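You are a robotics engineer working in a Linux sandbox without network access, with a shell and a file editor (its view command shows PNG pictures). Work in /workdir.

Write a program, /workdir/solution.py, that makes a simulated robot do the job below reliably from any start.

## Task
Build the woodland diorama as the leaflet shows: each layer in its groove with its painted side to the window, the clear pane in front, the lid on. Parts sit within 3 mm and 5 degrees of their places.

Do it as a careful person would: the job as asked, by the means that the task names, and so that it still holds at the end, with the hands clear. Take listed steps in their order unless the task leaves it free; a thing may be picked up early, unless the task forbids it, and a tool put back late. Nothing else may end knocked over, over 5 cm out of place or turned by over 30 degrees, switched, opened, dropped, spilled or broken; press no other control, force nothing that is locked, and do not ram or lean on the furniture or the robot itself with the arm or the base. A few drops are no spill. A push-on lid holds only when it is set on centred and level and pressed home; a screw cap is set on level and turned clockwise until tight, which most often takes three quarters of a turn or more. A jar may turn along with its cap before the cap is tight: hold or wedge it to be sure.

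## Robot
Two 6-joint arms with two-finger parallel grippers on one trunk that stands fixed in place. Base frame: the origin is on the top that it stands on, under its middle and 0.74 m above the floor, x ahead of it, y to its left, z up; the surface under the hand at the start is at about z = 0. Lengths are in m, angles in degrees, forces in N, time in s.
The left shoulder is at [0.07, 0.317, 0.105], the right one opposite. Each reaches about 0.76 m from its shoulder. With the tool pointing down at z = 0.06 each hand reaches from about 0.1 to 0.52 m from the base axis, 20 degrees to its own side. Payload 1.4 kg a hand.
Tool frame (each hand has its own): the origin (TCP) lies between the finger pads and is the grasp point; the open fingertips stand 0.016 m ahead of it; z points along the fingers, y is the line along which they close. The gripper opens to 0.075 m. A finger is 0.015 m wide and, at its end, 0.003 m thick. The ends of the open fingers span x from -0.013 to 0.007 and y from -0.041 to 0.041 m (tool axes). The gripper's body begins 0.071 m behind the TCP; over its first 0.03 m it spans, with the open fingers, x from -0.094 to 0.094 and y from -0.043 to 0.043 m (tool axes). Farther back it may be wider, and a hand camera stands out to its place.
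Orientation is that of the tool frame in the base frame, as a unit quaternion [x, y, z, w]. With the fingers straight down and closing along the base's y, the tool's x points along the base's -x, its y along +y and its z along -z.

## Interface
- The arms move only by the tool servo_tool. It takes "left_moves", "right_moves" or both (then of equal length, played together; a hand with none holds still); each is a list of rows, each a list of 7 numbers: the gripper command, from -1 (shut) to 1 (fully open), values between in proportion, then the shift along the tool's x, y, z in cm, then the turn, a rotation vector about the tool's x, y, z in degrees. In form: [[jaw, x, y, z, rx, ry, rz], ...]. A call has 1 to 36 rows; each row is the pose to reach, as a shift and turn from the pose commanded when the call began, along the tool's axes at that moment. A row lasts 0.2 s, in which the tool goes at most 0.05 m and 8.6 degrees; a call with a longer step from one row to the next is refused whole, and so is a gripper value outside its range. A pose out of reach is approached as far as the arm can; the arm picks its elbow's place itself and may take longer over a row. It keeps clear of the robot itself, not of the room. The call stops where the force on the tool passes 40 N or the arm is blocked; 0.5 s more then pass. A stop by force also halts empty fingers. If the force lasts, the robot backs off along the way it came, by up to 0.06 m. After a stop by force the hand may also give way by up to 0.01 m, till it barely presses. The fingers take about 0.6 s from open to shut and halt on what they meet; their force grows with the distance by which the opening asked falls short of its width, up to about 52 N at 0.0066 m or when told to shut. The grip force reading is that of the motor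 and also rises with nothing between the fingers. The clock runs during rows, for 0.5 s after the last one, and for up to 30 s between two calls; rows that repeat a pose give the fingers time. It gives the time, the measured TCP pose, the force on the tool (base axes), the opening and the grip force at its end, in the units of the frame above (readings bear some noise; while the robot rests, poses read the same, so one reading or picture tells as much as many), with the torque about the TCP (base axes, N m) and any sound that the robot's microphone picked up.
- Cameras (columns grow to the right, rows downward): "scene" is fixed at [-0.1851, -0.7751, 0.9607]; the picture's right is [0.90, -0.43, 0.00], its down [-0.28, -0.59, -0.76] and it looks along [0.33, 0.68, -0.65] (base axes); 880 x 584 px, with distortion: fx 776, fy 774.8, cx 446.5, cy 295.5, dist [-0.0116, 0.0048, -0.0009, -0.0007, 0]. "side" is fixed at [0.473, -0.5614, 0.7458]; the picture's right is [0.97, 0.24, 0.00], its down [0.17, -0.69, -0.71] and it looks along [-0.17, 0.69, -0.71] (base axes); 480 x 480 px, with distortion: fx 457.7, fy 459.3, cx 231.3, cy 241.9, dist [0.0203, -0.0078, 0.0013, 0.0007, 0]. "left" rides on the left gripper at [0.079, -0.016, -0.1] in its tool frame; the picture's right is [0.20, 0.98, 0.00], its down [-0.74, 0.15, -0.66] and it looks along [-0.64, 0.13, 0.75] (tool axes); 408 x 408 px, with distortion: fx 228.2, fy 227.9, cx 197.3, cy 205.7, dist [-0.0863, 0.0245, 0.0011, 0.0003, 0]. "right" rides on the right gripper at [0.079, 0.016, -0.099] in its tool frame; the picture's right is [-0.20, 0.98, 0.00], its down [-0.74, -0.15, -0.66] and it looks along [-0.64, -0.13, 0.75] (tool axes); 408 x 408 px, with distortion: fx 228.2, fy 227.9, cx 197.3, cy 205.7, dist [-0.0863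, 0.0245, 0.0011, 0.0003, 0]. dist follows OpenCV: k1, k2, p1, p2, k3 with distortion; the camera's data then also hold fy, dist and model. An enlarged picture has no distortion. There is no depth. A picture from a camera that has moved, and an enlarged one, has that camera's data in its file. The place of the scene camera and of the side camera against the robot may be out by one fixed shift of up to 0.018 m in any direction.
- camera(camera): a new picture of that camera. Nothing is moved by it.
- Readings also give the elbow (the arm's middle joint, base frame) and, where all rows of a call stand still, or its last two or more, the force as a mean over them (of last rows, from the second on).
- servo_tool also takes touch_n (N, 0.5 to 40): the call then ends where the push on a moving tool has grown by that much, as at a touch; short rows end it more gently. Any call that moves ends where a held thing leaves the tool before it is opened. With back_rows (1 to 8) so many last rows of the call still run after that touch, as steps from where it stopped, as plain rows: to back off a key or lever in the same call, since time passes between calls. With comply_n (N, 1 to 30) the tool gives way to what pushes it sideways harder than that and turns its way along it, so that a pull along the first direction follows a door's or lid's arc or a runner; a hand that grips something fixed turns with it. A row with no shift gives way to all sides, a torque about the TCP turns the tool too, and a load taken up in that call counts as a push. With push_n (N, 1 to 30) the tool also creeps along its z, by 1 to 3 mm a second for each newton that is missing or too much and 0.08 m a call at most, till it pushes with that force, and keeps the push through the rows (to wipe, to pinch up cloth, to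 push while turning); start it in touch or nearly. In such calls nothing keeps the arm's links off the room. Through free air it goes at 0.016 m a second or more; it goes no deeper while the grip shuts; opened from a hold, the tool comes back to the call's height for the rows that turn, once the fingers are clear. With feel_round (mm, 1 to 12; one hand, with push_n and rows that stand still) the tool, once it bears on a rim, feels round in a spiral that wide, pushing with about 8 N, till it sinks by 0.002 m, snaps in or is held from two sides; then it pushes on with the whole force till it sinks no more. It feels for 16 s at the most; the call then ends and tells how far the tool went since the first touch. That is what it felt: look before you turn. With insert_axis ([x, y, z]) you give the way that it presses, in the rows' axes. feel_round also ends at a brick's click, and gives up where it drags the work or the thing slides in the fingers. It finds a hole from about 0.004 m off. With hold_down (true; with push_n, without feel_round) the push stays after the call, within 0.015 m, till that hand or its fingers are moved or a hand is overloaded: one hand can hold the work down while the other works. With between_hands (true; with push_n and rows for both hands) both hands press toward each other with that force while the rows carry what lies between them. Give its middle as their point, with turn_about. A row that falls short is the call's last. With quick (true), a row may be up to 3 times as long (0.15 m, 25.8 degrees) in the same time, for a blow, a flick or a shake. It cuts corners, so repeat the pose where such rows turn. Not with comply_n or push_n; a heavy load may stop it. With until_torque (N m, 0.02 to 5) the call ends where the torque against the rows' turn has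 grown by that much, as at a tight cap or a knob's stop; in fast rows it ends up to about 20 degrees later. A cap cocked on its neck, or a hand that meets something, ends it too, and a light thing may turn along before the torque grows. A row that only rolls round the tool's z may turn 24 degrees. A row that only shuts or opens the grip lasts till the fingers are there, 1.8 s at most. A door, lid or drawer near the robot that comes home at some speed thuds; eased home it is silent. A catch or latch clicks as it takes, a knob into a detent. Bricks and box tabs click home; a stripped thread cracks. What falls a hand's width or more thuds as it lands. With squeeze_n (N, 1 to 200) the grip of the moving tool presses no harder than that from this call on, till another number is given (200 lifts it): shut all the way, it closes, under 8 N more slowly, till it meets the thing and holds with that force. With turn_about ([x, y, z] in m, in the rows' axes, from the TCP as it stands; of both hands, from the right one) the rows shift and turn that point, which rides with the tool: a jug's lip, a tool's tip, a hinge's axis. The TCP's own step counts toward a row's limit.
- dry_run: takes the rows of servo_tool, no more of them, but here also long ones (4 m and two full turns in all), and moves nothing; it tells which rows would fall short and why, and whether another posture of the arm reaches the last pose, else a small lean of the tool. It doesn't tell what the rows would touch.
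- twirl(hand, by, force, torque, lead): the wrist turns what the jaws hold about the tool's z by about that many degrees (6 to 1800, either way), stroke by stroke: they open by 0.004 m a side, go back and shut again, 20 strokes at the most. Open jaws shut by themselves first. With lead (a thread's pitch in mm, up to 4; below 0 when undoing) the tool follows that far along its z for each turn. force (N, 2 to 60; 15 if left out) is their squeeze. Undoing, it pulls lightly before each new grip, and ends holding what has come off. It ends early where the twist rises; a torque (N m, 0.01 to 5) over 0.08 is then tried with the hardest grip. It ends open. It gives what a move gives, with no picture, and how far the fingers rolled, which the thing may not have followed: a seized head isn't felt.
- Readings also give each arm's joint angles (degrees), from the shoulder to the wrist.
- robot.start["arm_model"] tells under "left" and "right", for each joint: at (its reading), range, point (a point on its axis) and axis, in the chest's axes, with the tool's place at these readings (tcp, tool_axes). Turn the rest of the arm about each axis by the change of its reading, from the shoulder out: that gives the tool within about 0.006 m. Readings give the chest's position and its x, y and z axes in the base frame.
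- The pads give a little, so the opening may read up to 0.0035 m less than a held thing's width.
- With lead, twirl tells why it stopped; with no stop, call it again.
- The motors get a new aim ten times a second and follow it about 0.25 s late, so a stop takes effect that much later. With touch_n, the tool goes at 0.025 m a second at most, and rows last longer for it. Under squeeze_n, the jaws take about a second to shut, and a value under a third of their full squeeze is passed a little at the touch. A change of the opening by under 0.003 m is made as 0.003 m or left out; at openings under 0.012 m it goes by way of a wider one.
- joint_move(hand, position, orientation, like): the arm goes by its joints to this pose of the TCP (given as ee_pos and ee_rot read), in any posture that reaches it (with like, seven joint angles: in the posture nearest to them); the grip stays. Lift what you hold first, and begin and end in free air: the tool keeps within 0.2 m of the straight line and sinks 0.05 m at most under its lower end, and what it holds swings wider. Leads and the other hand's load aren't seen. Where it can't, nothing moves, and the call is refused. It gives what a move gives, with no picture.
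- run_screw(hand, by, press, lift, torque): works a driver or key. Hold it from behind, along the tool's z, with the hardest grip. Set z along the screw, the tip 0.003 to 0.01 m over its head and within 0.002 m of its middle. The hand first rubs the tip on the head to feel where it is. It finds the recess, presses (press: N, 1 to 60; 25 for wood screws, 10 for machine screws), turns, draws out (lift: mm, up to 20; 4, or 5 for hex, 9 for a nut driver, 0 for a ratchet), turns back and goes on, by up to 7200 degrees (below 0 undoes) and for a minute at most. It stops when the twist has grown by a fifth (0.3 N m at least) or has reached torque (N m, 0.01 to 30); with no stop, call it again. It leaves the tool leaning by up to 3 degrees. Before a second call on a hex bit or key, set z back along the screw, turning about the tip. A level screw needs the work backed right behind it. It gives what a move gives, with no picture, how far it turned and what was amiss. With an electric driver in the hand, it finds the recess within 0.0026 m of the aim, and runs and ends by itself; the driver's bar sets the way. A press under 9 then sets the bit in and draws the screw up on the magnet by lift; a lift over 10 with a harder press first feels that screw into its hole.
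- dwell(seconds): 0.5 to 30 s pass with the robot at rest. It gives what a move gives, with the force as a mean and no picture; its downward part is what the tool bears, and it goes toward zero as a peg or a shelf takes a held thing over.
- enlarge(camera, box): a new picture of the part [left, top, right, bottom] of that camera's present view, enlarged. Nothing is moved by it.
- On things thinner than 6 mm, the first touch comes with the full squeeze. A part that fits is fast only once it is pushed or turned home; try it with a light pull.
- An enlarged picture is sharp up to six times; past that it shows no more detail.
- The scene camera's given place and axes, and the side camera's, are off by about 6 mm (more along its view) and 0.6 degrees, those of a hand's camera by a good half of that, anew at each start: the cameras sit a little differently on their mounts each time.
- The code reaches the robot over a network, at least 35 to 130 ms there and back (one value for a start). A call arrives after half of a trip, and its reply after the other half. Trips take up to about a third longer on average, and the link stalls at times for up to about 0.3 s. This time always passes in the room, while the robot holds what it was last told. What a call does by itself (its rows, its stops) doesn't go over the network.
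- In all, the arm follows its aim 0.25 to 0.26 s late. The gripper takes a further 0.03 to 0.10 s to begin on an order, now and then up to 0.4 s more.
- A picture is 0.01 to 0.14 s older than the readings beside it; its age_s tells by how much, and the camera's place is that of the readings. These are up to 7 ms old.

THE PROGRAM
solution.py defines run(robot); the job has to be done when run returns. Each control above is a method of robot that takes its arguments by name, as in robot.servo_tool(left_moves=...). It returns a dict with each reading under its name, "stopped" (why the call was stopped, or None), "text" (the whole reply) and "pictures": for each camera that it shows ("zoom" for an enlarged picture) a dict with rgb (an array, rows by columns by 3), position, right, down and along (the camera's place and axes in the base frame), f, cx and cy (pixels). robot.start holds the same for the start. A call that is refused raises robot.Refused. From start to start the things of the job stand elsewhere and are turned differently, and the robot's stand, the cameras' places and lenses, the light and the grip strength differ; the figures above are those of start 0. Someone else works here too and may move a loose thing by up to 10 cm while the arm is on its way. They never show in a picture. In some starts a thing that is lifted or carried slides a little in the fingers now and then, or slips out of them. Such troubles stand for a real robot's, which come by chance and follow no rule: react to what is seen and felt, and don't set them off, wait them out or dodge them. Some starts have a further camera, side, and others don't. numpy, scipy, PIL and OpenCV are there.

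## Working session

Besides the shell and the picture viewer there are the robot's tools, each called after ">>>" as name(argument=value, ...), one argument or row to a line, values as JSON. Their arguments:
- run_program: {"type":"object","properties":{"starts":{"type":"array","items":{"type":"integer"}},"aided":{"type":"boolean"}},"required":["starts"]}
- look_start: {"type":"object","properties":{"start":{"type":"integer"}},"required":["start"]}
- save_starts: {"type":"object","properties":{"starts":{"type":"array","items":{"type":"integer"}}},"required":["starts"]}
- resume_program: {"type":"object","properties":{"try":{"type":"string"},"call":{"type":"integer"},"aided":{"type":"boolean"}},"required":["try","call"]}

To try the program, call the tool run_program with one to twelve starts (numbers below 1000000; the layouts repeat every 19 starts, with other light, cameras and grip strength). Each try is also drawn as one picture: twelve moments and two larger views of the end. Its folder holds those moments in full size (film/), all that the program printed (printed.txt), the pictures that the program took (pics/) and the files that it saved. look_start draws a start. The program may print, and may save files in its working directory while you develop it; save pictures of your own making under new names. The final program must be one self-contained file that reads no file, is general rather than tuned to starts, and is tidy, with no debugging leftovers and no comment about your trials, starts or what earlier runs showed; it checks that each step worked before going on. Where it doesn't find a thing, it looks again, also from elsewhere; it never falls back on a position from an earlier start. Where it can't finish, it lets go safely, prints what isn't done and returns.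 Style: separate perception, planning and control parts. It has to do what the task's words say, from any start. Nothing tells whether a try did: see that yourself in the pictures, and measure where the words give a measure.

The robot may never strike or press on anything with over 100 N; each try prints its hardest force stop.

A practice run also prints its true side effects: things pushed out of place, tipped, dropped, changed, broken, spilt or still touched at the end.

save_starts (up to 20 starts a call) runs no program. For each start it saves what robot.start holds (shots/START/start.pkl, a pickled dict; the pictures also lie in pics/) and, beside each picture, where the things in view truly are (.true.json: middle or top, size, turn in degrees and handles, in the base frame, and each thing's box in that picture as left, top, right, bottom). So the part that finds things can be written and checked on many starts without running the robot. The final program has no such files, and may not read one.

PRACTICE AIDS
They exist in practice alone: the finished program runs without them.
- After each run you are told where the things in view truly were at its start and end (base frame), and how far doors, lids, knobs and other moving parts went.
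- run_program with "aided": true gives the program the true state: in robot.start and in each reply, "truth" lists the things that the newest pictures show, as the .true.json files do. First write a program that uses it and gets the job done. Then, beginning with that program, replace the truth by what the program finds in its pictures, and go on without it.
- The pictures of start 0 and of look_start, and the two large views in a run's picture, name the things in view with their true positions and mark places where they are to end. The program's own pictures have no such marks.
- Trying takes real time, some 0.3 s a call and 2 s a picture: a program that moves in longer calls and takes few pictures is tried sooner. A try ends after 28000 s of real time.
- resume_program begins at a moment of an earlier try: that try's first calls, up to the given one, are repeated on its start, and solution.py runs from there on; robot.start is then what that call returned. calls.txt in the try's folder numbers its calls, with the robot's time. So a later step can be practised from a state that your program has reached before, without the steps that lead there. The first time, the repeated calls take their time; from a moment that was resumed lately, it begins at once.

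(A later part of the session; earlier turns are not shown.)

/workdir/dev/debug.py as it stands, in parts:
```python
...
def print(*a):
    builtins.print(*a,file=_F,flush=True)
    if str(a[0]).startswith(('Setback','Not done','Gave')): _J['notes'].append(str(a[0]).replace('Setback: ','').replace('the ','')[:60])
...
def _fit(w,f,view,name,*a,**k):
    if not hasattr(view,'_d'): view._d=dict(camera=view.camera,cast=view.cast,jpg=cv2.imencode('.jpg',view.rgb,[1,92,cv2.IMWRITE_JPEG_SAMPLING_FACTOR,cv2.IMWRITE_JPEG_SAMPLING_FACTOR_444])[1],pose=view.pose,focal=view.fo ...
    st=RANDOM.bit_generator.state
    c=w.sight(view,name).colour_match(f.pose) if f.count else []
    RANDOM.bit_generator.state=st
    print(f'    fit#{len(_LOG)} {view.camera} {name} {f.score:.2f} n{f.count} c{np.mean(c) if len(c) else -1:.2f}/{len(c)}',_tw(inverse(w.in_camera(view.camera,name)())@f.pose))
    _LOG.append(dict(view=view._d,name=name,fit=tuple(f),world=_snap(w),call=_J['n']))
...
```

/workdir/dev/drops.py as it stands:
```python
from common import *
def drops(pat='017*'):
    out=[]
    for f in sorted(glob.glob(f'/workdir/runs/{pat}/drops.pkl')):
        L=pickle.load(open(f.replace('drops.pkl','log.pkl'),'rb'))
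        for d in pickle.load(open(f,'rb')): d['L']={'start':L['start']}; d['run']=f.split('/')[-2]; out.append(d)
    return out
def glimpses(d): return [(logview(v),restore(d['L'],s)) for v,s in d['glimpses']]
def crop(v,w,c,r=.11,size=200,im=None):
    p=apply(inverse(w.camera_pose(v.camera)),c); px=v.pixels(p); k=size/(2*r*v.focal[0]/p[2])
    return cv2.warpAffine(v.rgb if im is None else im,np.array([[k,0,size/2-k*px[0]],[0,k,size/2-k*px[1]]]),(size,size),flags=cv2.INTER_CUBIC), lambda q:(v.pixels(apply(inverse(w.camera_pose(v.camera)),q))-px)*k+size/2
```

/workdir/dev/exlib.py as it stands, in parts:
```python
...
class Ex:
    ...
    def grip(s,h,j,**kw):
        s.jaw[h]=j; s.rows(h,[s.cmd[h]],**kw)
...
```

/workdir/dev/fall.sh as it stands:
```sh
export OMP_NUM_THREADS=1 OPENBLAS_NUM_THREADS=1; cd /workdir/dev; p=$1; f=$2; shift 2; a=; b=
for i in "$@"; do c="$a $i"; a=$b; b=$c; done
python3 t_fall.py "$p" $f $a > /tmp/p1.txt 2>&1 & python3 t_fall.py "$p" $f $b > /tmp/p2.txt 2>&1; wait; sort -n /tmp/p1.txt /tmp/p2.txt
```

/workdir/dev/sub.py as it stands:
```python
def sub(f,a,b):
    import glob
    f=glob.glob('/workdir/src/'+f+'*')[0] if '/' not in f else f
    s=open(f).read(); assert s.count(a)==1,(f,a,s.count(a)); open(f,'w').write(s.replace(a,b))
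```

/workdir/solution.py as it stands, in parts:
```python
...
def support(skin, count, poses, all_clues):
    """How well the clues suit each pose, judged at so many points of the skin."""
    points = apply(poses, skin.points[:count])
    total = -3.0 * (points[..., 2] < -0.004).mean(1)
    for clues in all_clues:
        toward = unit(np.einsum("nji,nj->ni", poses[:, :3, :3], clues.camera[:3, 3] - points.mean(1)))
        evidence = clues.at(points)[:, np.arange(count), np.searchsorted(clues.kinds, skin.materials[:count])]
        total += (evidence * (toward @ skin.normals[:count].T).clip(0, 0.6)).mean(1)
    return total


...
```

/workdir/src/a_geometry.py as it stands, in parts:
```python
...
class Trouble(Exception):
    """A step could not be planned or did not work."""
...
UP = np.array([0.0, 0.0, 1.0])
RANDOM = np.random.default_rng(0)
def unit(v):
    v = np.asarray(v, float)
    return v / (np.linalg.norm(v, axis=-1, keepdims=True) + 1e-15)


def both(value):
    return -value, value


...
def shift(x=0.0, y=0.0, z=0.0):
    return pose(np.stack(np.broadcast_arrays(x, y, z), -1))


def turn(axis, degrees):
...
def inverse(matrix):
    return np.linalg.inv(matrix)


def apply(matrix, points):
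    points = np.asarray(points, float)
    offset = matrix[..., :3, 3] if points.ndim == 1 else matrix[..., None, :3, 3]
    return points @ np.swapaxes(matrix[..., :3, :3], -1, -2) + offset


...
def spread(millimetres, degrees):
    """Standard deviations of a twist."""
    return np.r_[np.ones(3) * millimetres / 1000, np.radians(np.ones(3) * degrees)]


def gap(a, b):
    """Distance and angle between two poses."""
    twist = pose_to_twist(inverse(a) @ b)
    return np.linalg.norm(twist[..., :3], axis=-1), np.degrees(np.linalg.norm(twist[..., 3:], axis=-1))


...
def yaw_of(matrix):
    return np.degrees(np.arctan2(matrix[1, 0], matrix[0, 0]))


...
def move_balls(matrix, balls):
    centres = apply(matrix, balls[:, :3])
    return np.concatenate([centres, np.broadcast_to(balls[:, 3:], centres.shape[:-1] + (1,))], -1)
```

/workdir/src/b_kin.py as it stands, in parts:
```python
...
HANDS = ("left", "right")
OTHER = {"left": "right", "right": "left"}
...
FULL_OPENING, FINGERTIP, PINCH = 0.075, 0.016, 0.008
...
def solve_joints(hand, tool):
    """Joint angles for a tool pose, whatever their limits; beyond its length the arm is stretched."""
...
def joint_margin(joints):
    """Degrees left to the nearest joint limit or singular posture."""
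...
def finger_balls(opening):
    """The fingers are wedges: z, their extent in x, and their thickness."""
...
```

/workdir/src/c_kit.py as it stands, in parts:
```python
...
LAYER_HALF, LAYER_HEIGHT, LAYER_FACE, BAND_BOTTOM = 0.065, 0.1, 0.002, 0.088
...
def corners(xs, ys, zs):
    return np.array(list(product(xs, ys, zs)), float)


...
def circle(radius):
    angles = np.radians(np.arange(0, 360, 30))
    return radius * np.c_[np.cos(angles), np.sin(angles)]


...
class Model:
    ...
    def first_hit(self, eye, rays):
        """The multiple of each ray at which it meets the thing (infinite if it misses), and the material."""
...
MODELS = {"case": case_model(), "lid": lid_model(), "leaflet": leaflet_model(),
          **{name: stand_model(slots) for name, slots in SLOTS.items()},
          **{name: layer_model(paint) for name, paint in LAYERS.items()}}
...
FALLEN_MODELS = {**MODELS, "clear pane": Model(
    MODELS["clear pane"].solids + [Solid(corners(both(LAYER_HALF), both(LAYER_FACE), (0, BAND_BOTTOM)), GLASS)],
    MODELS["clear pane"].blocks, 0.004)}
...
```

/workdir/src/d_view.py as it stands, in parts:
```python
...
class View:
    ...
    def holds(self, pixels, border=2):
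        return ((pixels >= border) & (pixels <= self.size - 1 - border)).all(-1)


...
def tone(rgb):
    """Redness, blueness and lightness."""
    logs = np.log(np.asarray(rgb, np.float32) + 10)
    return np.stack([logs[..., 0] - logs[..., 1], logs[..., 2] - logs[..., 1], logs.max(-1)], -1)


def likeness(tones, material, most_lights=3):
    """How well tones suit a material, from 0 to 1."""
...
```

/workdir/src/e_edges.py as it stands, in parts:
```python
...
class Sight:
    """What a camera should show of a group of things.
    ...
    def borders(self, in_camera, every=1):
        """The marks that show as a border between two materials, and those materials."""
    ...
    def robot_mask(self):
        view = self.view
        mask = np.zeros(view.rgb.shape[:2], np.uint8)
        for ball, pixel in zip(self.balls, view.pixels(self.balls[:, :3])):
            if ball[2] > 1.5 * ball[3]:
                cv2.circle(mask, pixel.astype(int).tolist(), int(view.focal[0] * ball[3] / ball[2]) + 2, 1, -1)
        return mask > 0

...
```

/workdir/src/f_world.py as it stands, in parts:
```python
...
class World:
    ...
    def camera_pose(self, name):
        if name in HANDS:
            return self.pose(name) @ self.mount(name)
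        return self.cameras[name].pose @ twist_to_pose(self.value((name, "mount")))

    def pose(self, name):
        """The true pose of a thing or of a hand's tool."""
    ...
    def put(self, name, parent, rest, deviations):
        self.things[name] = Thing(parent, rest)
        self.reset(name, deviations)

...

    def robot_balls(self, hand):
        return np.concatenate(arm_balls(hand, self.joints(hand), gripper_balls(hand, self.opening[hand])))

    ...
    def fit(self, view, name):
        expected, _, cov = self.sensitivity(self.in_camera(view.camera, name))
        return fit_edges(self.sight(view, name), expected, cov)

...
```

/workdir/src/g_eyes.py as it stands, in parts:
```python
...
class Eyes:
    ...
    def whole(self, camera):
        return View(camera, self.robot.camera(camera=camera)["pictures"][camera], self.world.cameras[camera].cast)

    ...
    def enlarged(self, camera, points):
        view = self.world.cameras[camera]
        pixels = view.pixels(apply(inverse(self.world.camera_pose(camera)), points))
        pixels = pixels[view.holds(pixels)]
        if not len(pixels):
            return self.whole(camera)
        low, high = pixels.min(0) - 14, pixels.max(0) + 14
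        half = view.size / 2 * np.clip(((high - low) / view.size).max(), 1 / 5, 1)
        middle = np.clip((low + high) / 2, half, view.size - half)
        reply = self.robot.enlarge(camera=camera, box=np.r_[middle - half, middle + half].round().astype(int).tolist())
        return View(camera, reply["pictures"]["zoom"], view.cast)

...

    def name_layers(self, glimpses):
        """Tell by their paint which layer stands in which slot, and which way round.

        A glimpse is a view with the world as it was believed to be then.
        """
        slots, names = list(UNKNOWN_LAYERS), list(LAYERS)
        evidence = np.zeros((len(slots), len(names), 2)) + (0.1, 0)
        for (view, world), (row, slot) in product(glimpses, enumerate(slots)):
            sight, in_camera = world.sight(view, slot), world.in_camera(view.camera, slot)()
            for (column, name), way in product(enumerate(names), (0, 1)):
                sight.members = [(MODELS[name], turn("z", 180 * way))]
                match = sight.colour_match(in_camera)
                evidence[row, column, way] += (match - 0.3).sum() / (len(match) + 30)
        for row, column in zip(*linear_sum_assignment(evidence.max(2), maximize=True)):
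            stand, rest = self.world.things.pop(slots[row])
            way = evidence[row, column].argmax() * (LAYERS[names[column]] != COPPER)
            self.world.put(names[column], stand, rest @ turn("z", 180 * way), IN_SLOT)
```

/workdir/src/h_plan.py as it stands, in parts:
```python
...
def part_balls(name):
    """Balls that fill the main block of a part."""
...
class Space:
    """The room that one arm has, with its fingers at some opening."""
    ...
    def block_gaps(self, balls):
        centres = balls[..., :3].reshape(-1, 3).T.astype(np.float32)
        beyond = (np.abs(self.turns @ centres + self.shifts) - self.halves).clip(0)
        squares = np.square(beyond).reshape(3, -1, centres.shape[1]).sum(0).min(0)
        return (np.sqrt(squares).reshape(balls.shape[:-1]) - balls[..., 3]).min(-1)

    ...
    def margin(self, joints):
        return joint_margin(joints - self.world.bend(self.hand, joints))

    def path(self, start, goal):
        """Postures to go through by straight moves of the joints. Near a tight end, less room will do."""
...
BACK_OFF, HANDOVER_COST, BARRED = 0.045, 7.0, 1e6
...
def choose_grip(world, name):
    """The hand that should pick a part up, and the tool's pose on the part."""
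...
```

```bash
cd /workdir/dev && cat > ../src/e_fallen.py <<'E'


# ======================================================================
# Perception: searching for a part that may be any way up
# ======================================================================

# Probes are points on a part's faces and edges, by turns. A face's probe has a material and no tangent,
# an edge's the reverse. floors tells how much each may speak against a pose, and weights how well it
# shows from each direction in a grid.
Probes = namedtuple("Probes", "points tangents materials floors weights")
BEARINGS, SEARCH_REACH, GROUND_CELL = 8, 0.39, 0.003


def face_probes(model, count):
    """Points on a model's surface with their normals and materials; thin sides and rare materials get their share."""
    points, materials = [], []
    for eye in model.middle + 3 * unit(RANDOM.normal(size=(200, 3))) * np.ptp(model.bounds, axis=0):
        rays = RANDOM.uniform(model.bounds[0], model.bounds[-1], (50, 3)) - eye
        depth, material = model.first_hit(eye, rays)
        points += list(eye + depth[material > GLASS, None] * rays[material > GLASS])
        materials += list(material[material > GLASS])
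    odds = np.bincount(materials)[materials] ** -0.5
    chosen = RANDOM.choice(len(odds), count, p=odds / odds.sum())
    normals = []
    for point in np.c_[points, np.ones(len(points))][chosen]:
        planes = min(model.planes, key=lambda planes: abs((planes @ point).max()))
        normals.append(planes[(planes @ point).argmax(), :3])
    return np.array(points)[chosen], np.array(normals), np.array(materials)[chosen]


def probes_of(model, view, count=300):
    points, normals, materials = face_probes(model, count)
    sight, faces, edges = Sight(view, [(model, np.eye(4))], [], np.zeros((0, 4))), [], []
    ways = unit(corners(*[range(-3, 4)] * 3) + (0.01, 0.02, 0.03))
    for way in ways:
        eye, across = model.middle + way * view.focal[0] / view.size[1], unit(np.cross(way, UP))
        faces.append((model.first_hit(eye, points - eye)[0] > 0.9999) * (normals @ way).clip(0, 0.6))
        shown = sight.borders(inverse(pose(eye, np.c_[across, np.cross(across, way), -way])))[0]
        edges.append(np.isin(range(len(model.points)), shown) * np.linalg.norm(np.cross(model.tangents, way), axis=1))
    marks = np.resize(RANDOM.permutation(np.nonzero(np.mean(edges, 0) > 0.1)[0]), count)
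    areas = np.ptp(model.bounds, axis=0).min() / np.ptp(model.bounds, axis=0)
    weights = np.hstack([part / (part.mean(1, keepdims=True) + 0.01) * np.cbrt(np.abs(ways) @ areas)[:, None]
                         for part in (np.array(faces), np.array(edges)[:, marks])])
    floors = np.r_[np.where(np.abs(normals) @ areas > 0.2, -1, -0.05), -np.ones(count)]
    order = np.arange(2 * count).reshape(2, -1).T.ravel()
    return Probes(np.r_[points, model.points[marks]][order], np.r_[0 * points, model.tangents[marks]][order],
                  np.r_[materials, 0 * materials][order], np.float32(floors[order]), np.float32(weights[:, order]))


def edge_maps(view, faintest):
    """For each bearing, how clearly a picture shows an edge that runs that way."""
    down, right = np.gradient(np.log(cv2.GaussianBlur(view.smooth, (0, 0), 0.7) + 25), axis=(0, 1))
    doubled = cv2.GaussianBlur(np.dstack([(down ** 2 - right ** 2).mean(2), -2 * (right * down).mean(2)]), (0, 0), 0.7)
    contrast, bearing = np.linalg.norm(doubled, axis=2), np.arctan2(doubled[..., 1], doubled[..., 0])
    crest = (2 * contrast / (cv2.dilate(contrast, np.ones((3, 3))) + 1e-12)).clip(0, 1)
    aligned = np.cos(bearing[..., None] - np.float32(np.arange(BEARINGS) * 2 * np.pi / BEARINGS))
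    return (crest * contrast / (contrast + faintest ** 2))[..., None] * (3 * aligned - 1.7).clip(0, 1)


class Clues:
    """Where a picture without distortion shows edges and materials that the known bodies do not account for."""

    def __init__(self, sight, camera, bodies, probes):
        view, self.probes, self.kinds = sight.view, probes, np.unique(probes.materials[::2])
        self.size, self.focal, self.eye, rays = view.size, view.focal[0], camera[:3, 3], view.rays(2)
        self.projection = np.r_[np.c_[np.diag(view.focal), view.centre + 0.5], [UP]] @ inverse(camera)[:3]
        hits = first_hit(bodies, self.eye, rays.reshape(-1, 3) @ camera[:3, :3].T)
        depth, known = (cv2.resize(np.float32(values.reshape(rays.shape[:2]).clip(0, 99)), tuple(view.size),
                                   interpolation=cv2.INTER_NEAREST) for values in hits)
        self.depth = np.pad(np.where(sight.robot_mask(), -1, depth)[1:-1, 1:-1], 1)
        tones, printed, near = tone(view.smooth), 0.8 * np.isin(known, (PAPER, SCENERY)), np.ones((7, 7))
        outlined = (cv2.morphologyEx(known, cv2.MORPH_GRADIENT, near) > 0) | (depth - cv2.erode(depth, near) > 0.02)
        # The table may look just like plywood.
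        known[known == BACKGROUND] = PLYWOOD
        coloured = np.max([likeness(tones, kind) * cv2.dilate(np.uint8(known == kind), near)
                           for kind in set(np.unique(known)) - {SCENERY}] + [printed], 0)
        # A thin painted rim is blurred with its lighter surroundings.
        restored = tone((view.smooth - 0.7 * cv2.morphologyEx(view.smooth, cv2.MORPH_BLACKHAT, np.ones((5, 5)))).clip(0))
        colours = [np.maximum(likeness(tones, kind, 2), likeness(restored, kind, 2)) for kind in self.kinds]
        self.found = np.uint8(255 * np.dstack([edge_maps(view, 0.008 if COPPER in self.kinds else 0.015)] + colours))
        self.expected = np.dstack([np.uint8(255 * np.maximum(0.8 * outlined, printed))] * BEARINGS
                                  + [np.uint8(255 * coloured)] * len(colours))
        self.evidence = None

    def soften(self, site, radius):
        """Let each clue count within some distance. Edges count for less where there are many."""
        size = 2 * int(radius * self.focal / np.linalg.norm(self.eye - site)) + 1
        found = cv2.blur(cv2.dilate(self.found, np.ones((size, size))), (size, size))
        chance = cv2.blur(found, (4 * size + 21,) * 2) * (np.arange(found.shape[2]) < BEARINGS)
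        self.evidence = np.int8(np.float32(found) / 255 * (150 - np.float32(np.maximum(self.expected, chance)) / 2.55) - 50)

    def at(self, pixels, depths, channels):
        """The evidence at some places in the picture, from -0.5 to 1; none where they are hidden."""
        columns, rows = (np.int32(values.clip(0, size - 1)) for values, size in zip(pixels, self.size.tolist()))
        index = rows * int(self.size[0]) + columns
        shown = (depths < self.depth.take(index) + 0.004) & (depths > 0.03)
        return self.evidence.take(index * self.evidence.shape[2] + channels) * shown * np.float32(0.01)

    def material_at(self, points, material):
        x, y, depths = self.projection[:, :3] @ points.T + self.projection[:, 3:]
        return self.at((x, y) / depths.clip(0.01), depths, BEARINGS + list(self.kinds).index(material))

    def support(self, poses, count):
        """How well the picture suits each of some poses, judged at so many probes."""
        probes, onto = self.probes, np.float32(self.projection @ poses).transpose(1, 0, 2)
        points = onto @ np.float32(np.c_[probes.points[:count], np.ones(count)].T)
        depths, tangents = points[2].clip(0.01), onto[..., :3] @ np.float32(probes.tangents[1:count:2].T)
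        pixels = points[:2] / depths
        right, down = tangents[:2] - pixels[..., 1::2] * tangents[2]
        channels = np.tile(BEARINGS + np.int32(np.searchsorted(self.kinds, probes.materials[:count])), (len(poses), 1))
        channels[:, 1::2] = np.int32(np.arctan2(down, right) * (BEARINGS / np.pi) + (BEARINGS + 0.5)) % BEARINGS
        ways = unit(np.einsum("nji,nj->ni", poses[:, :3, :3], self.eye - poses[:, :3, 3]) - probes.points.mean(0))
        weights = probes.weights[np.int32(3 * ways + 3.5) @ (49, 7, 1), :count]
        return (np.maximum(self.at(pixels, depths, channels), probes.floors[:count]) * weights).mean(1)


class OnGround:
    """Where a part may have come to rest among the known bodies round a site."""

    def __init__(self, model, bodies, site):
        self.model, self.site, self.steps = model, site, np.arange(-SEARCH_REACH, SEARCH_REACH, GROUND_CELL)
        eye = site + 100 * UP
        depth = first_hit(bodies, eye, site + corners(self.steps, self.steps, [0]) - eye)[0]
        heights = np.float32(100 * (1 - depth.clip(0, 1))).reshape(len(self.steps), -1)
        self.least, self.most = cv2.erode(heights, np.ones((3, 3))), cv2.dilate(heights, np.ones((3, 3)))

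    def above(self, points, heights):
        cells = np.int32((points[..., :2] - self.site[:2] + SEARCH_REACH) / GROUND_CELL + 0.5).clip(0, len(heights) - 1)
        return points[..., 2] - heights[cells[..., 0], cells[..., 1]]

    def throws(self, all_clues, size=5000):
        """Batches of random poses: any way up where the part's paint shows, and about flat anywhere."""
        probes = all_clues[0].probes
        paint = max(set(probes.materials[::2]) - {PLYWOOD}, key=list(probes.materials).count)
        cells = self.site + corners(self.steps[::2], self.steps[::2], np.arange(0.002, 0.2, 0.007))
        odds = sum(clues.material_at(cells, paint).clip(-0.1) for clues in all_clues).clip(1e-3).astype(float) ** 4
        odds *= self.above(cells, self.least) > 0
        for spots in RANDOM.choice(cells, (12, size), p=odds / odds.sum()):
            yaw, tip, roll = RANDOM.uniform(0, 360, (3, size))
            roll[::2] -= roll[::2] % 90
            yield (pose(spots) @ turn("z", yaw) @ turn("x", tip) @ turn("y", roll)
                   @ pose(-RANDOM.choice(probes.points[probes.materials == paint], size)))
        for spots in RANDOM.normal(self.site, 0.1, (30, size, 3)):
            yaw, spin = RANDOM.uniform(0, 360, (2, size))
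            over = RANDOM.choice(both(90), size) * (np.ptp(self.model.bounds, axis=0).argmin() == 1)
            poses = (pose(spots) @ turn("z", yaw) @ turn("x", RANDOM.normal(0, 9, size)) @ turn("z", spin)
                     @ turn("x", over) @ pose(-self.model.middle))
            yield shift(z=-self.above(apply(poses, probes.points[:40]), self.least).min(1)) @ poses

    def misfit(self, poses, points):
        """How much some poses sink into things, lack a rest on some side, or are far from the site."""
        points, middles = apply(poses, points), apply(poses, self.model.middle)
        sunk = (-self.above(points, self.least) / 0.004 - 0.3).clip(0, 1).mean(1)
        gaps, spokes = self.above(points, self.most).clip(0), (points - middles[:, None])[..., :2]
        unsteady = np.max([(gaps + (spokes @ way).clip(0)).min(1) for way in circle(1)[::2]], 0)
        return (3 * sunk + (30 * gaps.min(1) - 0.06).clip(0, 0.5) + (3 * unsteady - 0.02).clip(0, 0.05)
                + 0.4 * np.square(middles - self.site)[:, :2].sum(1))


class InFingers:
    """Where a part may be that was last known to be pinched at some point."""

    def __init__(self, last, pinch):
        self.last, self.site = last, pinch

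    def throws(self, _, size=5000):
        for width in np.geomspace(0.003, 0.015, 6):
            yield pose(self.site) @ jolts(width, size, 40) @ pose(-self.site) @ self.last

    def misfit(self, poses, _):
        return gap(self.last, poses)[1] / 15000


def jolts(width, count, turn_per_metre=25):
    """Random small moves."""
    twists = RANDOM.normal(size=(count, 6)) * width * RANDOM.uniform(0.2, 1, (count, 1))
    return pose(twists[:, :3], Rotation.from_rotvec(turn_per_metre * twists[:, 3:]).as_matrix())


def best_distinct(model, poses, scores, count):
    """The best poses that differ from each other."""
    poses, kept = poses[np.argsort(-scores)[:5000]], []
    places = apply(poses, model.bounds[[0, 3, 5, 6]])
    while len(kept) < count and len(poses):
        kept.append(poses[0])
        apart = np.abs(places - places[0]).max((1, 2)) > 0.01
        poses, places = poses[apart], places[apart]
    return np.array(kept)


def likeliest_pose(model, all_clues, prior):
    """Throw a part at random, and let the best throws creep to where they suit the clues. Gives a score too."""
    def rate(poses, count):
        return sum(clues.support(poses, count) for clues in all_clues) / len(all_clues)

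    flips = [turn("y", quarter) @ turn("z", half) for quarter in (0, 90, 180, 270) for half in (0, 180)] + [turn("z", 90)]
    poses = scores = None
    for size, radius, count in (400, 0.005, 80), (150, 0.003, 120), (50, 0.0015, 300), (12, 0.0007, 600):
        for clues in all_clues:
            clues.soften(prior.site, radius)
        if poses is None:
            poses, scores = map(np.concatenate, zip(*[(batch, rate(batch, 50)) for batch in prior.throws(all_clues)]))
        poses = best_distinct(model, poses, scores, size)
        for stride in np.geomspace(1.5 * radius + 0.002, 0.4 * radius + 0.0002, 10 + count // 50):
            moves = pose(model.middle) @ np.r_[flips, jolts(stride, 24)] @ pose(-model.middle)
            trials = (poses[:, None] @ moves).reshape(-1, 4, 4)
            scores = (rate(trials, count) - prior.misfit(trials, all_clues[0].probes.points[1:count:2])).reshape(len(poses), -1)
            poses, scores = trials[np.arange(len(poses)) * len(moves) + scores.argmax(1)], scores.max(1)
    return poses[scores.argmax()], scores.max()
E
cat > /tmp/e.py <<'E'
import sys,re; sys.path.insert(0,'/workdir/dev')
from sub import sub
sub('g_','''        pixels = pixels[view.holds(pixels)]
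        if not len(pixels):
            return self.whole(camera)
''','''        pixels = pixels[view.holds(pixels)] if view.holds(pixels).any() else np.array([(0, 0), view.size])
''')
sub('g_','''    def name_layers(self, glimpses):
        """Tell by their paint which layer stands in which slot, and which way round.

        A glimpse is a view with the world as it was believed to be then.
        """
''','''    def glimpse(self, view):
        """A glimpse is a view with the world as it was believed to be then."""
        return view, copy.deepcopy(self.world)

    def name_layers(self, glimpses):
        """Tell by their paint which layer stands in which slot, and which way round."""
''')
open('/workdir/src/g_eyes.py','a').write('''

def find_part(name, glimpses, prior):
    """The pose of a part that suits some glimpses best, and its score."""
    model = FALLEN_MODELS[name]
    probes = probes_of(model, glimpses[0][0])
    return likeliest_pose(model, [Clues(world.sight(view, "case"), world.camera_pose(view.camera), world.bodies(name), probes)
                                  for view, world in glimpses], prior)
''')
sub('f_','''    def robot_balls(self, hand):''','''    def bodies(self, without):
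        return [(MODELS[name], self.pose(name)) for name in self.things if name != without]

    def robot_balls(self, hand):''')
E
python3 /tmp/e.py; cat > t_fall.py <<'E'
from drops import *
import time
D=drops(sys.argv[1]); first=sys.argv[2]=='1'
for i in map(int,sys.argv[3:]):
    d=D[i]; n=d['name']; M=FALLEN_MODELS[n]; t0=time.time(); G=glimpses(d)[:d['first'] if first else None]
    p,s=find_part(n,G,OnGround(M,G[-1][1].bodies(n),d['site'])); t=d['truth'][0]
    e=np.linalg.norm(apply(p,(0,0,.0275 if n=='lid' else .05))-t['centre']); a=np.degrees(np.arccos(p[2,2]))-t['tilt']; y=(yaw_of(p)-t['yaw']+90)%360-90
    print(f'{i} {n[:3]} {time.time()-t0:.0f}s {s:.2f} {e*1000:.0f} {a:.0f} {y:.0f}',flush=True)
    pickle.dump(p[None],open(f'/tmp/fall{i}.pkl','wb'))
E
sh fall.sh '018*' 0 $(seq 0 32) 34 | paste - - - -
```

```text
0 gre 15s 0.09 6 -1 -1	1 yel 15s 0.10 5 2 -0	2 cle 12s 0.18 5 0 180	3 lid 13s 0.38 4 1 180
4 pur 13s 0.07 9 0 -0	5 blu 14s 0.29 5 2 1	6 lid 14s 0.26 7 0 0	7 red 16s 0.19 5 0 0
8 yel 16s 0.20 6 -1 -1	9 gre 14s 0.22 8 -1 0	10 lid 16s 0.29 6 0 181	11 blu 16s 0.24 10 -1 0
12 tea 13s 0.13 5 0 0	13 blu 15s 0.32 3 4 -0	14 tea 15s 0.08 1 0 0	15 red 15s 0.24 1 2 -1
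16 lid 14s 0.32 2 1 0	17 bla 15s 0.09 9 -1 0	18 cle 14s 0.12 13 0 180	19 red 15s 0.19 9 -1 1
20 cle 16s 0.21 11 -1 1	21 pur 16s 0.26 14 -0 0	22 lid 15s 0.28 10 -0 1	23 blu 14s 0.11 2 -0 -0
24 tea 15s 0.20 3 -1 1	25 pur 14s 0.23 3 1 0	26 cle 14s 0.17 6 1 180	27 red 14s 0.30 7 0 0
28 pur 13s 0.28 7 -1 0	29 cle 14s 0.26 7 -1 1	30 pur 14s 0.19 2 -1 1	31 gre 15s 0.15 8 0 1
32 lid 16s 0.38 15 0 2	34 red 14s 0.38 9 2 2		
```

```bash
cd /workdir/dev && export OMP_NUM_THREADS=1 OPENBLAS_NUM_THREADS=1 && cat > t_loose.py <<'E'
from drops import *
D=drops('018*')
for i in [*range(33),34]:
    d=D[i]; n=d['name']; G=glimpses(d); P=pickle.load(open(f'/tmp/fall{i}.pkl','rb'))[0]; o=f'{i} {n[:3]} {P[2,1]:.1f}'
    for v,w in G[d['first']:][:3]:
        w.put(n,None,P,spread(2,1.5)); f=w.fit(v,n); o+=f' {f.score:.2f}' if f.count>25 else '  -  '
    print(o)
print(np.sqrt(np.diag(w.cov)[w.places['left','mount']])*1000)
E
python3 t_loose.py | paste - - - -; mkdir -p fits; cp /tmp/fall*.pkl fits/
```

```text
0 gre 1.0 0.68 0.78 0.79	1 yel 1.0 0.68 0.74 0.72	2 cle -0.0 0.71 0.72 0.81	3 lid 0.0 0.74 0.78 0.70
4 pur 0.9  -    -   0.73	5 blu -1.0 0.82 0.84 0.81	6 lid -0.0 0.71 0.73  -  	7 red 0.3 0.77 0.77 0.82
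8 yel 0.7 0.76 0.76 0.81	9 gre -1.0 0.76 0.82 0.73	10 lid 0.0 0.73 0.72 0.68	11 blu -0.1 0.82 0.82 0.83
12 tea 0.8 0.73 0.80 0.75	13 blu -1.0 0.84 0.82 0.79	14 tea 1.0 0.59 0.72 0.62	15 red -1.0 0.76 0.66  -  
16 lid -0.0 0.71 0.71 0.83	17 bla 0.0 0.77 0.82  -  	18 cle -1.0 0.77 0.69 0.71	19 red 1.0 0.70 0.72 0.62
20 cle -0.3 0.80 0.76 0.75	21 pur -0.2 0.81 0.83 0.83	22 lid -0.0 0.74 0.73 0.74	23 blu 1.0 0.65 0.68 0.65
24 tea 0.9 0.72 0.77 0.78	25 pur -0.0 0.83 0.82 0.83	26 cle 0.9 0.80 0.78  -  	27 red -1.0 0.76 0.75 0.84
28 pur 1.0 0.74 0.74 0.74	29 cle 1.0 0.82 0.77 0.78	30 pur 0.9 0.69 0.72 0.77	31 gre 1.0 0.71 0.65 0.74
32 lid -0.0 0.72 0.75 0.70	34 red -1.0 0.76 0.74 0.84	[0.9048 0.6881 0.6784 1.9284 4.5256 5.0941]	
```

```bash
cd /workdir/dev && export OMP_NUM_THREADS=1 OPENBLAS_NUM_THREADS=1 && cat > ../src/h_rescue.py <<'E'


# ======================================================================
# Planning: picking up a layer that has fallen
# ======================================================================

# ways: the tool's poses on the part, from afar to the grip. held: its pose there once the part hangs in the fingers.
Holds = namedtuple("Holds", "ways held opening costs")
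# press: how far the fingertips are pushed into what lies below. lift: the shift that frees the part.
Rescue = namedtuple("Rescue", "cost hand way held opening press lift")
GRAZING = 0.003


def rim_frames(count):
    """Random frames on a layer's outline: x along it, z outward, y out of either face."""
    quarter, half = RANDOM.integers(4, size=count), np.array([LAYER_HALF, LAYER_HEIGHT / 2])
    along = RANDOM.uniform(-1, 1, count) * (half[quarter % 2] - 0.008)
    return (shift(z=LAYER_HEIGHT / 2) @ turn("y", 90 * quarter) @ shift(along, 0, half[1 - quarter % 2])
            @ turn("z", RANDOM.choice((0, 180), count)))


def rim_holds(opening=0.02, count=120000):
    """Pinches on the faces. Where the gap under the rim is small, the tool is pitched and one finger scoops."""
    tilt, pitch = RANDOM.normal(0, 22, count).clip(-60, 60), RANDOM.uniform(-25, 62, count).clip(0)
    overlap, under = 0.004 * 6 ** RANDOM.random(count), RANDOM.uniform(-0.006, 0.009, count).clip(0.003 * (pitch < 25))
    rims, inward = rim_frames(count) @ turn("y", 180), turn("y", tilt)
    depth = shift(z=overlap - FINGERTIP) @ turn("z", RANDOM.choice((0, 180), count))
    tools = shift(y=-LAYER_FACE - under) @ turn("x", pitch) @ inward @ shift(y=opening / 2) @ depth
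    before = pose(-(overlap + 0.005)[:, None] * inward[:, :3, 2]) @ tools
    ways = np.stack([before @ shift(z=-BACK_OFF), before @ shift(z=-0.007), before, tools], 1, dtype=np.float32)
    lever = np.linalg.norm(rims[:, :3, 3] - LAYER_HEIGHT / 2 * UP, axis=1)
    costs = (tilt / 40) ** 2 * (1 + pitch / 20) + pitch / 15 + 0.03 / overlap - 200 * under + 20 * lever
    return Holds(np.float32(rims[:, None]) @ ways, rims @ inward @ depth, opening, costs)


@lru_cache(maxsize=None)
def room_map(name):
    """How far each mm of a layer's plane, from 0.1 m before its origin on, is from its material."""
    steps, eye = np.arange(-100, 150) / 1000, np.array([0, -100.0, 0])
    free = np.isinf(MODELS[name].first_hit(eye, corners(steps, [0], steps) - eye)[0]).reshape(len(steps), -1)
    return cv2.distanceTransform(np.uint8(free), cv2.DIST_L2, 5) / 1000


def room_at(name, points):
    cells = np.int32(1000 * points + 100.5).clip(0, len(room_map(name)) - 1)
    return room_map(name)[cells[..., 0], cells[..., 2]]


def bar_holds(name, opening, count=12000):
    """Pinches across a bar of the frame, with one finger in the window."""
    rims, steps = rim_frames(count), np.arange(1, 50) / 1000
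    width = steps[(room_at(name, apply(rims, -steps[:, None] * UP)) > 0).argmax(1)]
    fitting = np.abs(opening - width - 0.019) < 0.007
    rims, width, count = rims[fitting], width[fitting], fitting.sum()
    tilt, pitch = RANDOM.normal(0, (22, 7), (count, 2)).clip(-45, 45).T
    through, fingers = RANDOM.uniform(-0.006, 0.008, count).clip(0), finger_balls(opening)
    tools = turn("x", 90) @ turn("z", RANDOM.choice((0, 180), count)) @ turn("x", pitch) @ turn("y", tilt)
    tips = move_balls(tools @ shift(z=-FINGERTIP), fingers[fingers[:, 2] > PINCH])
    rise = (tips[..., 3] - tips[..., 1]).max(1) - LAYER_FACE - through
    tools = rims @ shift(0, rise, -width / 2) @ tools @ shift(z=-FINGERTIP)
    balls = move_balls(tools, fingers)
    room = np.hypot(room_at(name, balls[..., :3]), (np.abs(balls[..., 1]) - LAYER_FACE).clip(0)) - balls[..., 3]
    free = room.min(1) > 0.0015
    costs = 4 + (tilt / 30) ** 2 + (pitch / 6) ** 2 - 300 * through + 600 * (0.004 - room.min(1)).clip(0)
    return Holds(tools[free, None] @ shift(z=[-BACK_OFF, -0.018, -0.008, 0]), tools[free], opening, costs[free])


def reachable_holds(space, placed, holds, count=12):
    """The cheapest holds that an arm can get to, each with its cost. The fingertips may graze what is below."""
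    joints = solve_joints(space.hand, placed @ holds.ways[:, -1])
    order = np.nonzero(joint_margin(joints) > 0)[0]
    costs = holds.costs[order] + (12 - space.margin(joints[order])).clip(0) / 4
    tips, found = space.gripper[space.gripper[:, 2] > PINCH][::2], []
    for batch in np.array_split(np.argsort(costs), len(order) // 150 + 1) if len(order) else ():
        ways = shift(z=[0, 0, GRAZING, GRAZING]) @ placed @ holds.ways[order[batch]]
        joints = solve_joints(space.hand, ways)
        clearance = np.where(space.margin(joints).min(1) > 3, space.block_gaps(move_balls(ways[:, -1], tips)), -1)
        for step in -1, 0, 2, 1:
            hopeful = clearance > GRAZING - 0.001
            if hopeful.any():
                clearance[hopeful] = np.minimum(clearance[hopeful], space.clearance(joints[hopeful, step]))
        found += [(order[index], costs[index]) for index in batch[clearance > GRAZING - 0.001]]
        if len(found) >= count:
            break
    return found[:count]


def best_lift(space, name, tool, held):
    """The shift that frees a part best from a pose of the tool, and its cost."""
    normal = (tool @ inverse(held))[:3, 1]
    slants = np.r_[np.outer((0, -0.15, 0.15, -0.5, 0.5), normal), np.c_[circle(0.5)[::2], np.zeros(6)]]
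    lifts = np.concatenate([length * unit(UP + slants) for length in (0.03, 0.06, 0.09, 0.13)])
    tools = pose(lifts[:, None] * np.array([[0.2], [0.6], [1]])) @ tool
    joints = solve_joints(space.hand, tools)
    easy = space.margin(joints).min(1) > 2
    if not easy.any():
        return UP, BARRED
    gaps = space.block_gaps(move_balls(tools[easy] @ inverse(held), part_balls(name)))
    costs = ((gaps < 0) @ (0.5, 1, 10) + 150 * (0.02 - gaps[:, -1]).clip(0) + 12 * (1 - unit(lifts[easy])[:, 2])
             + BARRED * (space.clearance(joints[easy]).min(1) < 0.002))
    return lifts[easy][costs.argmin()], costs.min()


def plan_rescue(world, name):
    """The best way for either hand to pick up a layer, wherever it lies or leans."""
    placed, options = world.pose(name), []
    for holds, hand in product([rim_holds(), bar_holds(name, 0.028), bar_holds(name, 0.042)], HANDS):
        space = Space(world, hand, holds.opening, (name, OTHER[hand]))
        for index, cost in reachable_holds(space, placed, holds):
            tool = placed @ holds.ways[index, -1]
            lift, lift_cost = best_lift(space, name, tool, holds.held[index])
            press = GRAZING * (space.block_gaps(move_balls(shift(z=-0.0015) @ tool, space.gripper)) < 0)
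            options.append(Rescue(cost + lift_cost, hand, holds.ways[index], holds.held[index], holds.opening, press, lift))
    best = min(options, key=lambda option: option.cost, default=None)
    if best is None or best.cost >= BARRED:
        raise Trouble(f"the fingers cannot get at the {name}")
    return best
E
cat > t_rescue.py <<'E'
from drops import *
import time
D=drops('018*')
def describe(r):
    T=r.way[-1]; k='bar' if r.opening>.025 else 'rim'
    return f'{r.cost:.1f} {r.hand[0]} {k} tip{np.round(apply(r.held,(0,0,FINGERTIP))*1000).astype(int)} pitch{gap(T,r.held)[1]:.0f} p{r.press*1000:.0f} lift{np.round(r.lift*100).astype(int)}'
for i in map(int,sys.argv[1:]):
    d=D[i]; n=d['name']; w=glimpses(d)[-1][1]; w.missing=set(); P=pickle.load(open(f'fits/fall{i}.pkl','rb'))[0]; w.put(n,None,P,spread(2,1.5)); t0=time.time()
    try: o=choose_grip(w,n)[0] if n=='lid' else describe(plan_rescue(w,n))
    except Trouble as t: o='NONE '+str(np.round(apply(P,(0,0,.05)),3))
    print(i,n[:3],f'{time.time()-t0:.0f}s',' '.join(o.split()),flush=True)
E
python3 t_rescue.py $(seq 0 16) > /tmp/p1.txt 2>&1 & python3 t_rescue.py $(seq 17 32) 34 > /tmp/p2.txt 2>&1; wait; cat /tmp/p1.txt /tmp/p2.txt | paste - -
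```

```text
0 gre 2s 3.9 l bar tip[15 -2 12] pitch0 p0 lift[ 0 1 13]	1 yel 2s 3.4 l bar tip[-36 -8 87] pitch0 p0 lift[ 0 0 13]
2 cle 1s 1.2 r rim tip[29 0 83] pitch0 p0 lift[-1 0 6]	3 lid 0s right
4 pur 2s 4.5 l bar tip[-59 -1 65] pitch0 p0 lift[0 0 9]	5 blu 1s NONE [0.469 0.084 0.011]
6 lid 0s left	7 red 1s 1.2 r rim tip[-24 0 22] pitch0 p3 lift[ 0 0 13]
8 yel 2s 1.2 l rim tip[-46 0 61] pitch0 p3 lift[ 0 0 13]	9 gre 1s 5.0 l bar tip[ 5 -1 12] pitch0 p0 lift[ 0 0 13]
10 lid 0s right	11 blu 1s 2.2 l rim tip[ 8 0 78] pitch12 p0 lift[1 0 9]
12 tea 1s 1.1 r rim tip[-46 0 76] pitch0 p0 lift[ 0 0 13]	13 blu 1s NONE [0.465 0.212 0.004]
14 tea 2s 2.3 r bar tip[45 -7 87] pitch0 p3 lift[0 0 9]	15 red 2s 4.5 l bar tip[35 6 8] pitch0 p3 lift[0 0 6]
16 lid 0s right	17 bla 1s 3.2 l rim tip[-50 0 22] pitch0 p0 lift[-6 0 12]
18 cle 1s 3.3 r bar tip[50 4 94] pitch0 p3 lift[ 0 0 13]	19 red 1s 3.1 r bar tip[59 -5 49] pitch0 p3 lift[ 0 0 13]
20 cle 1s 0.7 l rim tip[20 0 77] pitch1 p0 lift[ 0 0 13]	21 pur 2s 3.0 l rim tip[-7 0 81] pitch17 p0 lift[1 0 9]
22 lid 0s right	23 blu 1s 12.0 l rim tip[-48 0 95] pitch50 p3 lift[ 0 0 13]
24 tea 2s 4.1 r bar tip[59 -1 56] pitch0 p0 lift[ 1 -1 13]	25 pur 1s 1.1 l rim tip[42 0 80] pitch0 p0 lift[ 0 0 13]
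26 cle 2s 2.3 r bar tip[19 -8 94] pitch0 p0 lift[0 0 9]	27 red 2s 4.3 l bar tip[31 5 8] pitch0 p3 lift[-6 0 12]
28 pur 2s 5.1 l bar tip[-59 -1 66] pitch0 p3 lift[ 0 0 13]	29 cle 2s 7.5 r bar tip[52 1 94] pitch0 p0 lift[0 0 3]
30 pur 2s 4.5 l rim tip[56 0 15] pitch31 p3 lift[-1 0 9]	31 gre 1s 4.8 l bar tip[ 6 -4 12] pitch0 p3 lift[ 2 -3 8]
32 lid 0s right	34 red 2s 1.9 l bar tip[39 10 8] pitch0 p3 lift[0 0 6]
```

```bash
cd /workdir && ls && wc -l src/*.py && cat build.sh
```

```text
build.sh
dev
old
pics
runs
shots
solution.py
src
start0
truths.txt
v
   113 src/a_geometry.py
   107 src/b_kin.py
   188 src/c_kit.py
    83 src/d_view.py
   241 src/e_edges.py
   209 src/e_fallen.py
   158 src/f_world.py
   131 src/g_eyes.py
   406 src/h_plan.py
   117 src/h_rescue.py
    91 src/i_arms.py
   280 src/j_job.py
  2124 total
#!/bin/sh
# build.sh [debug]: concatenates src/*.py into solution.py
cd /workdir; cat src/*.py > solution.py
if [ "$1" = debug ]; then cat dev/debug.py $2 >> solution.py; fi
python3 -c "import ast;ast.parse(open('/workdir/solution.py').read())"
```

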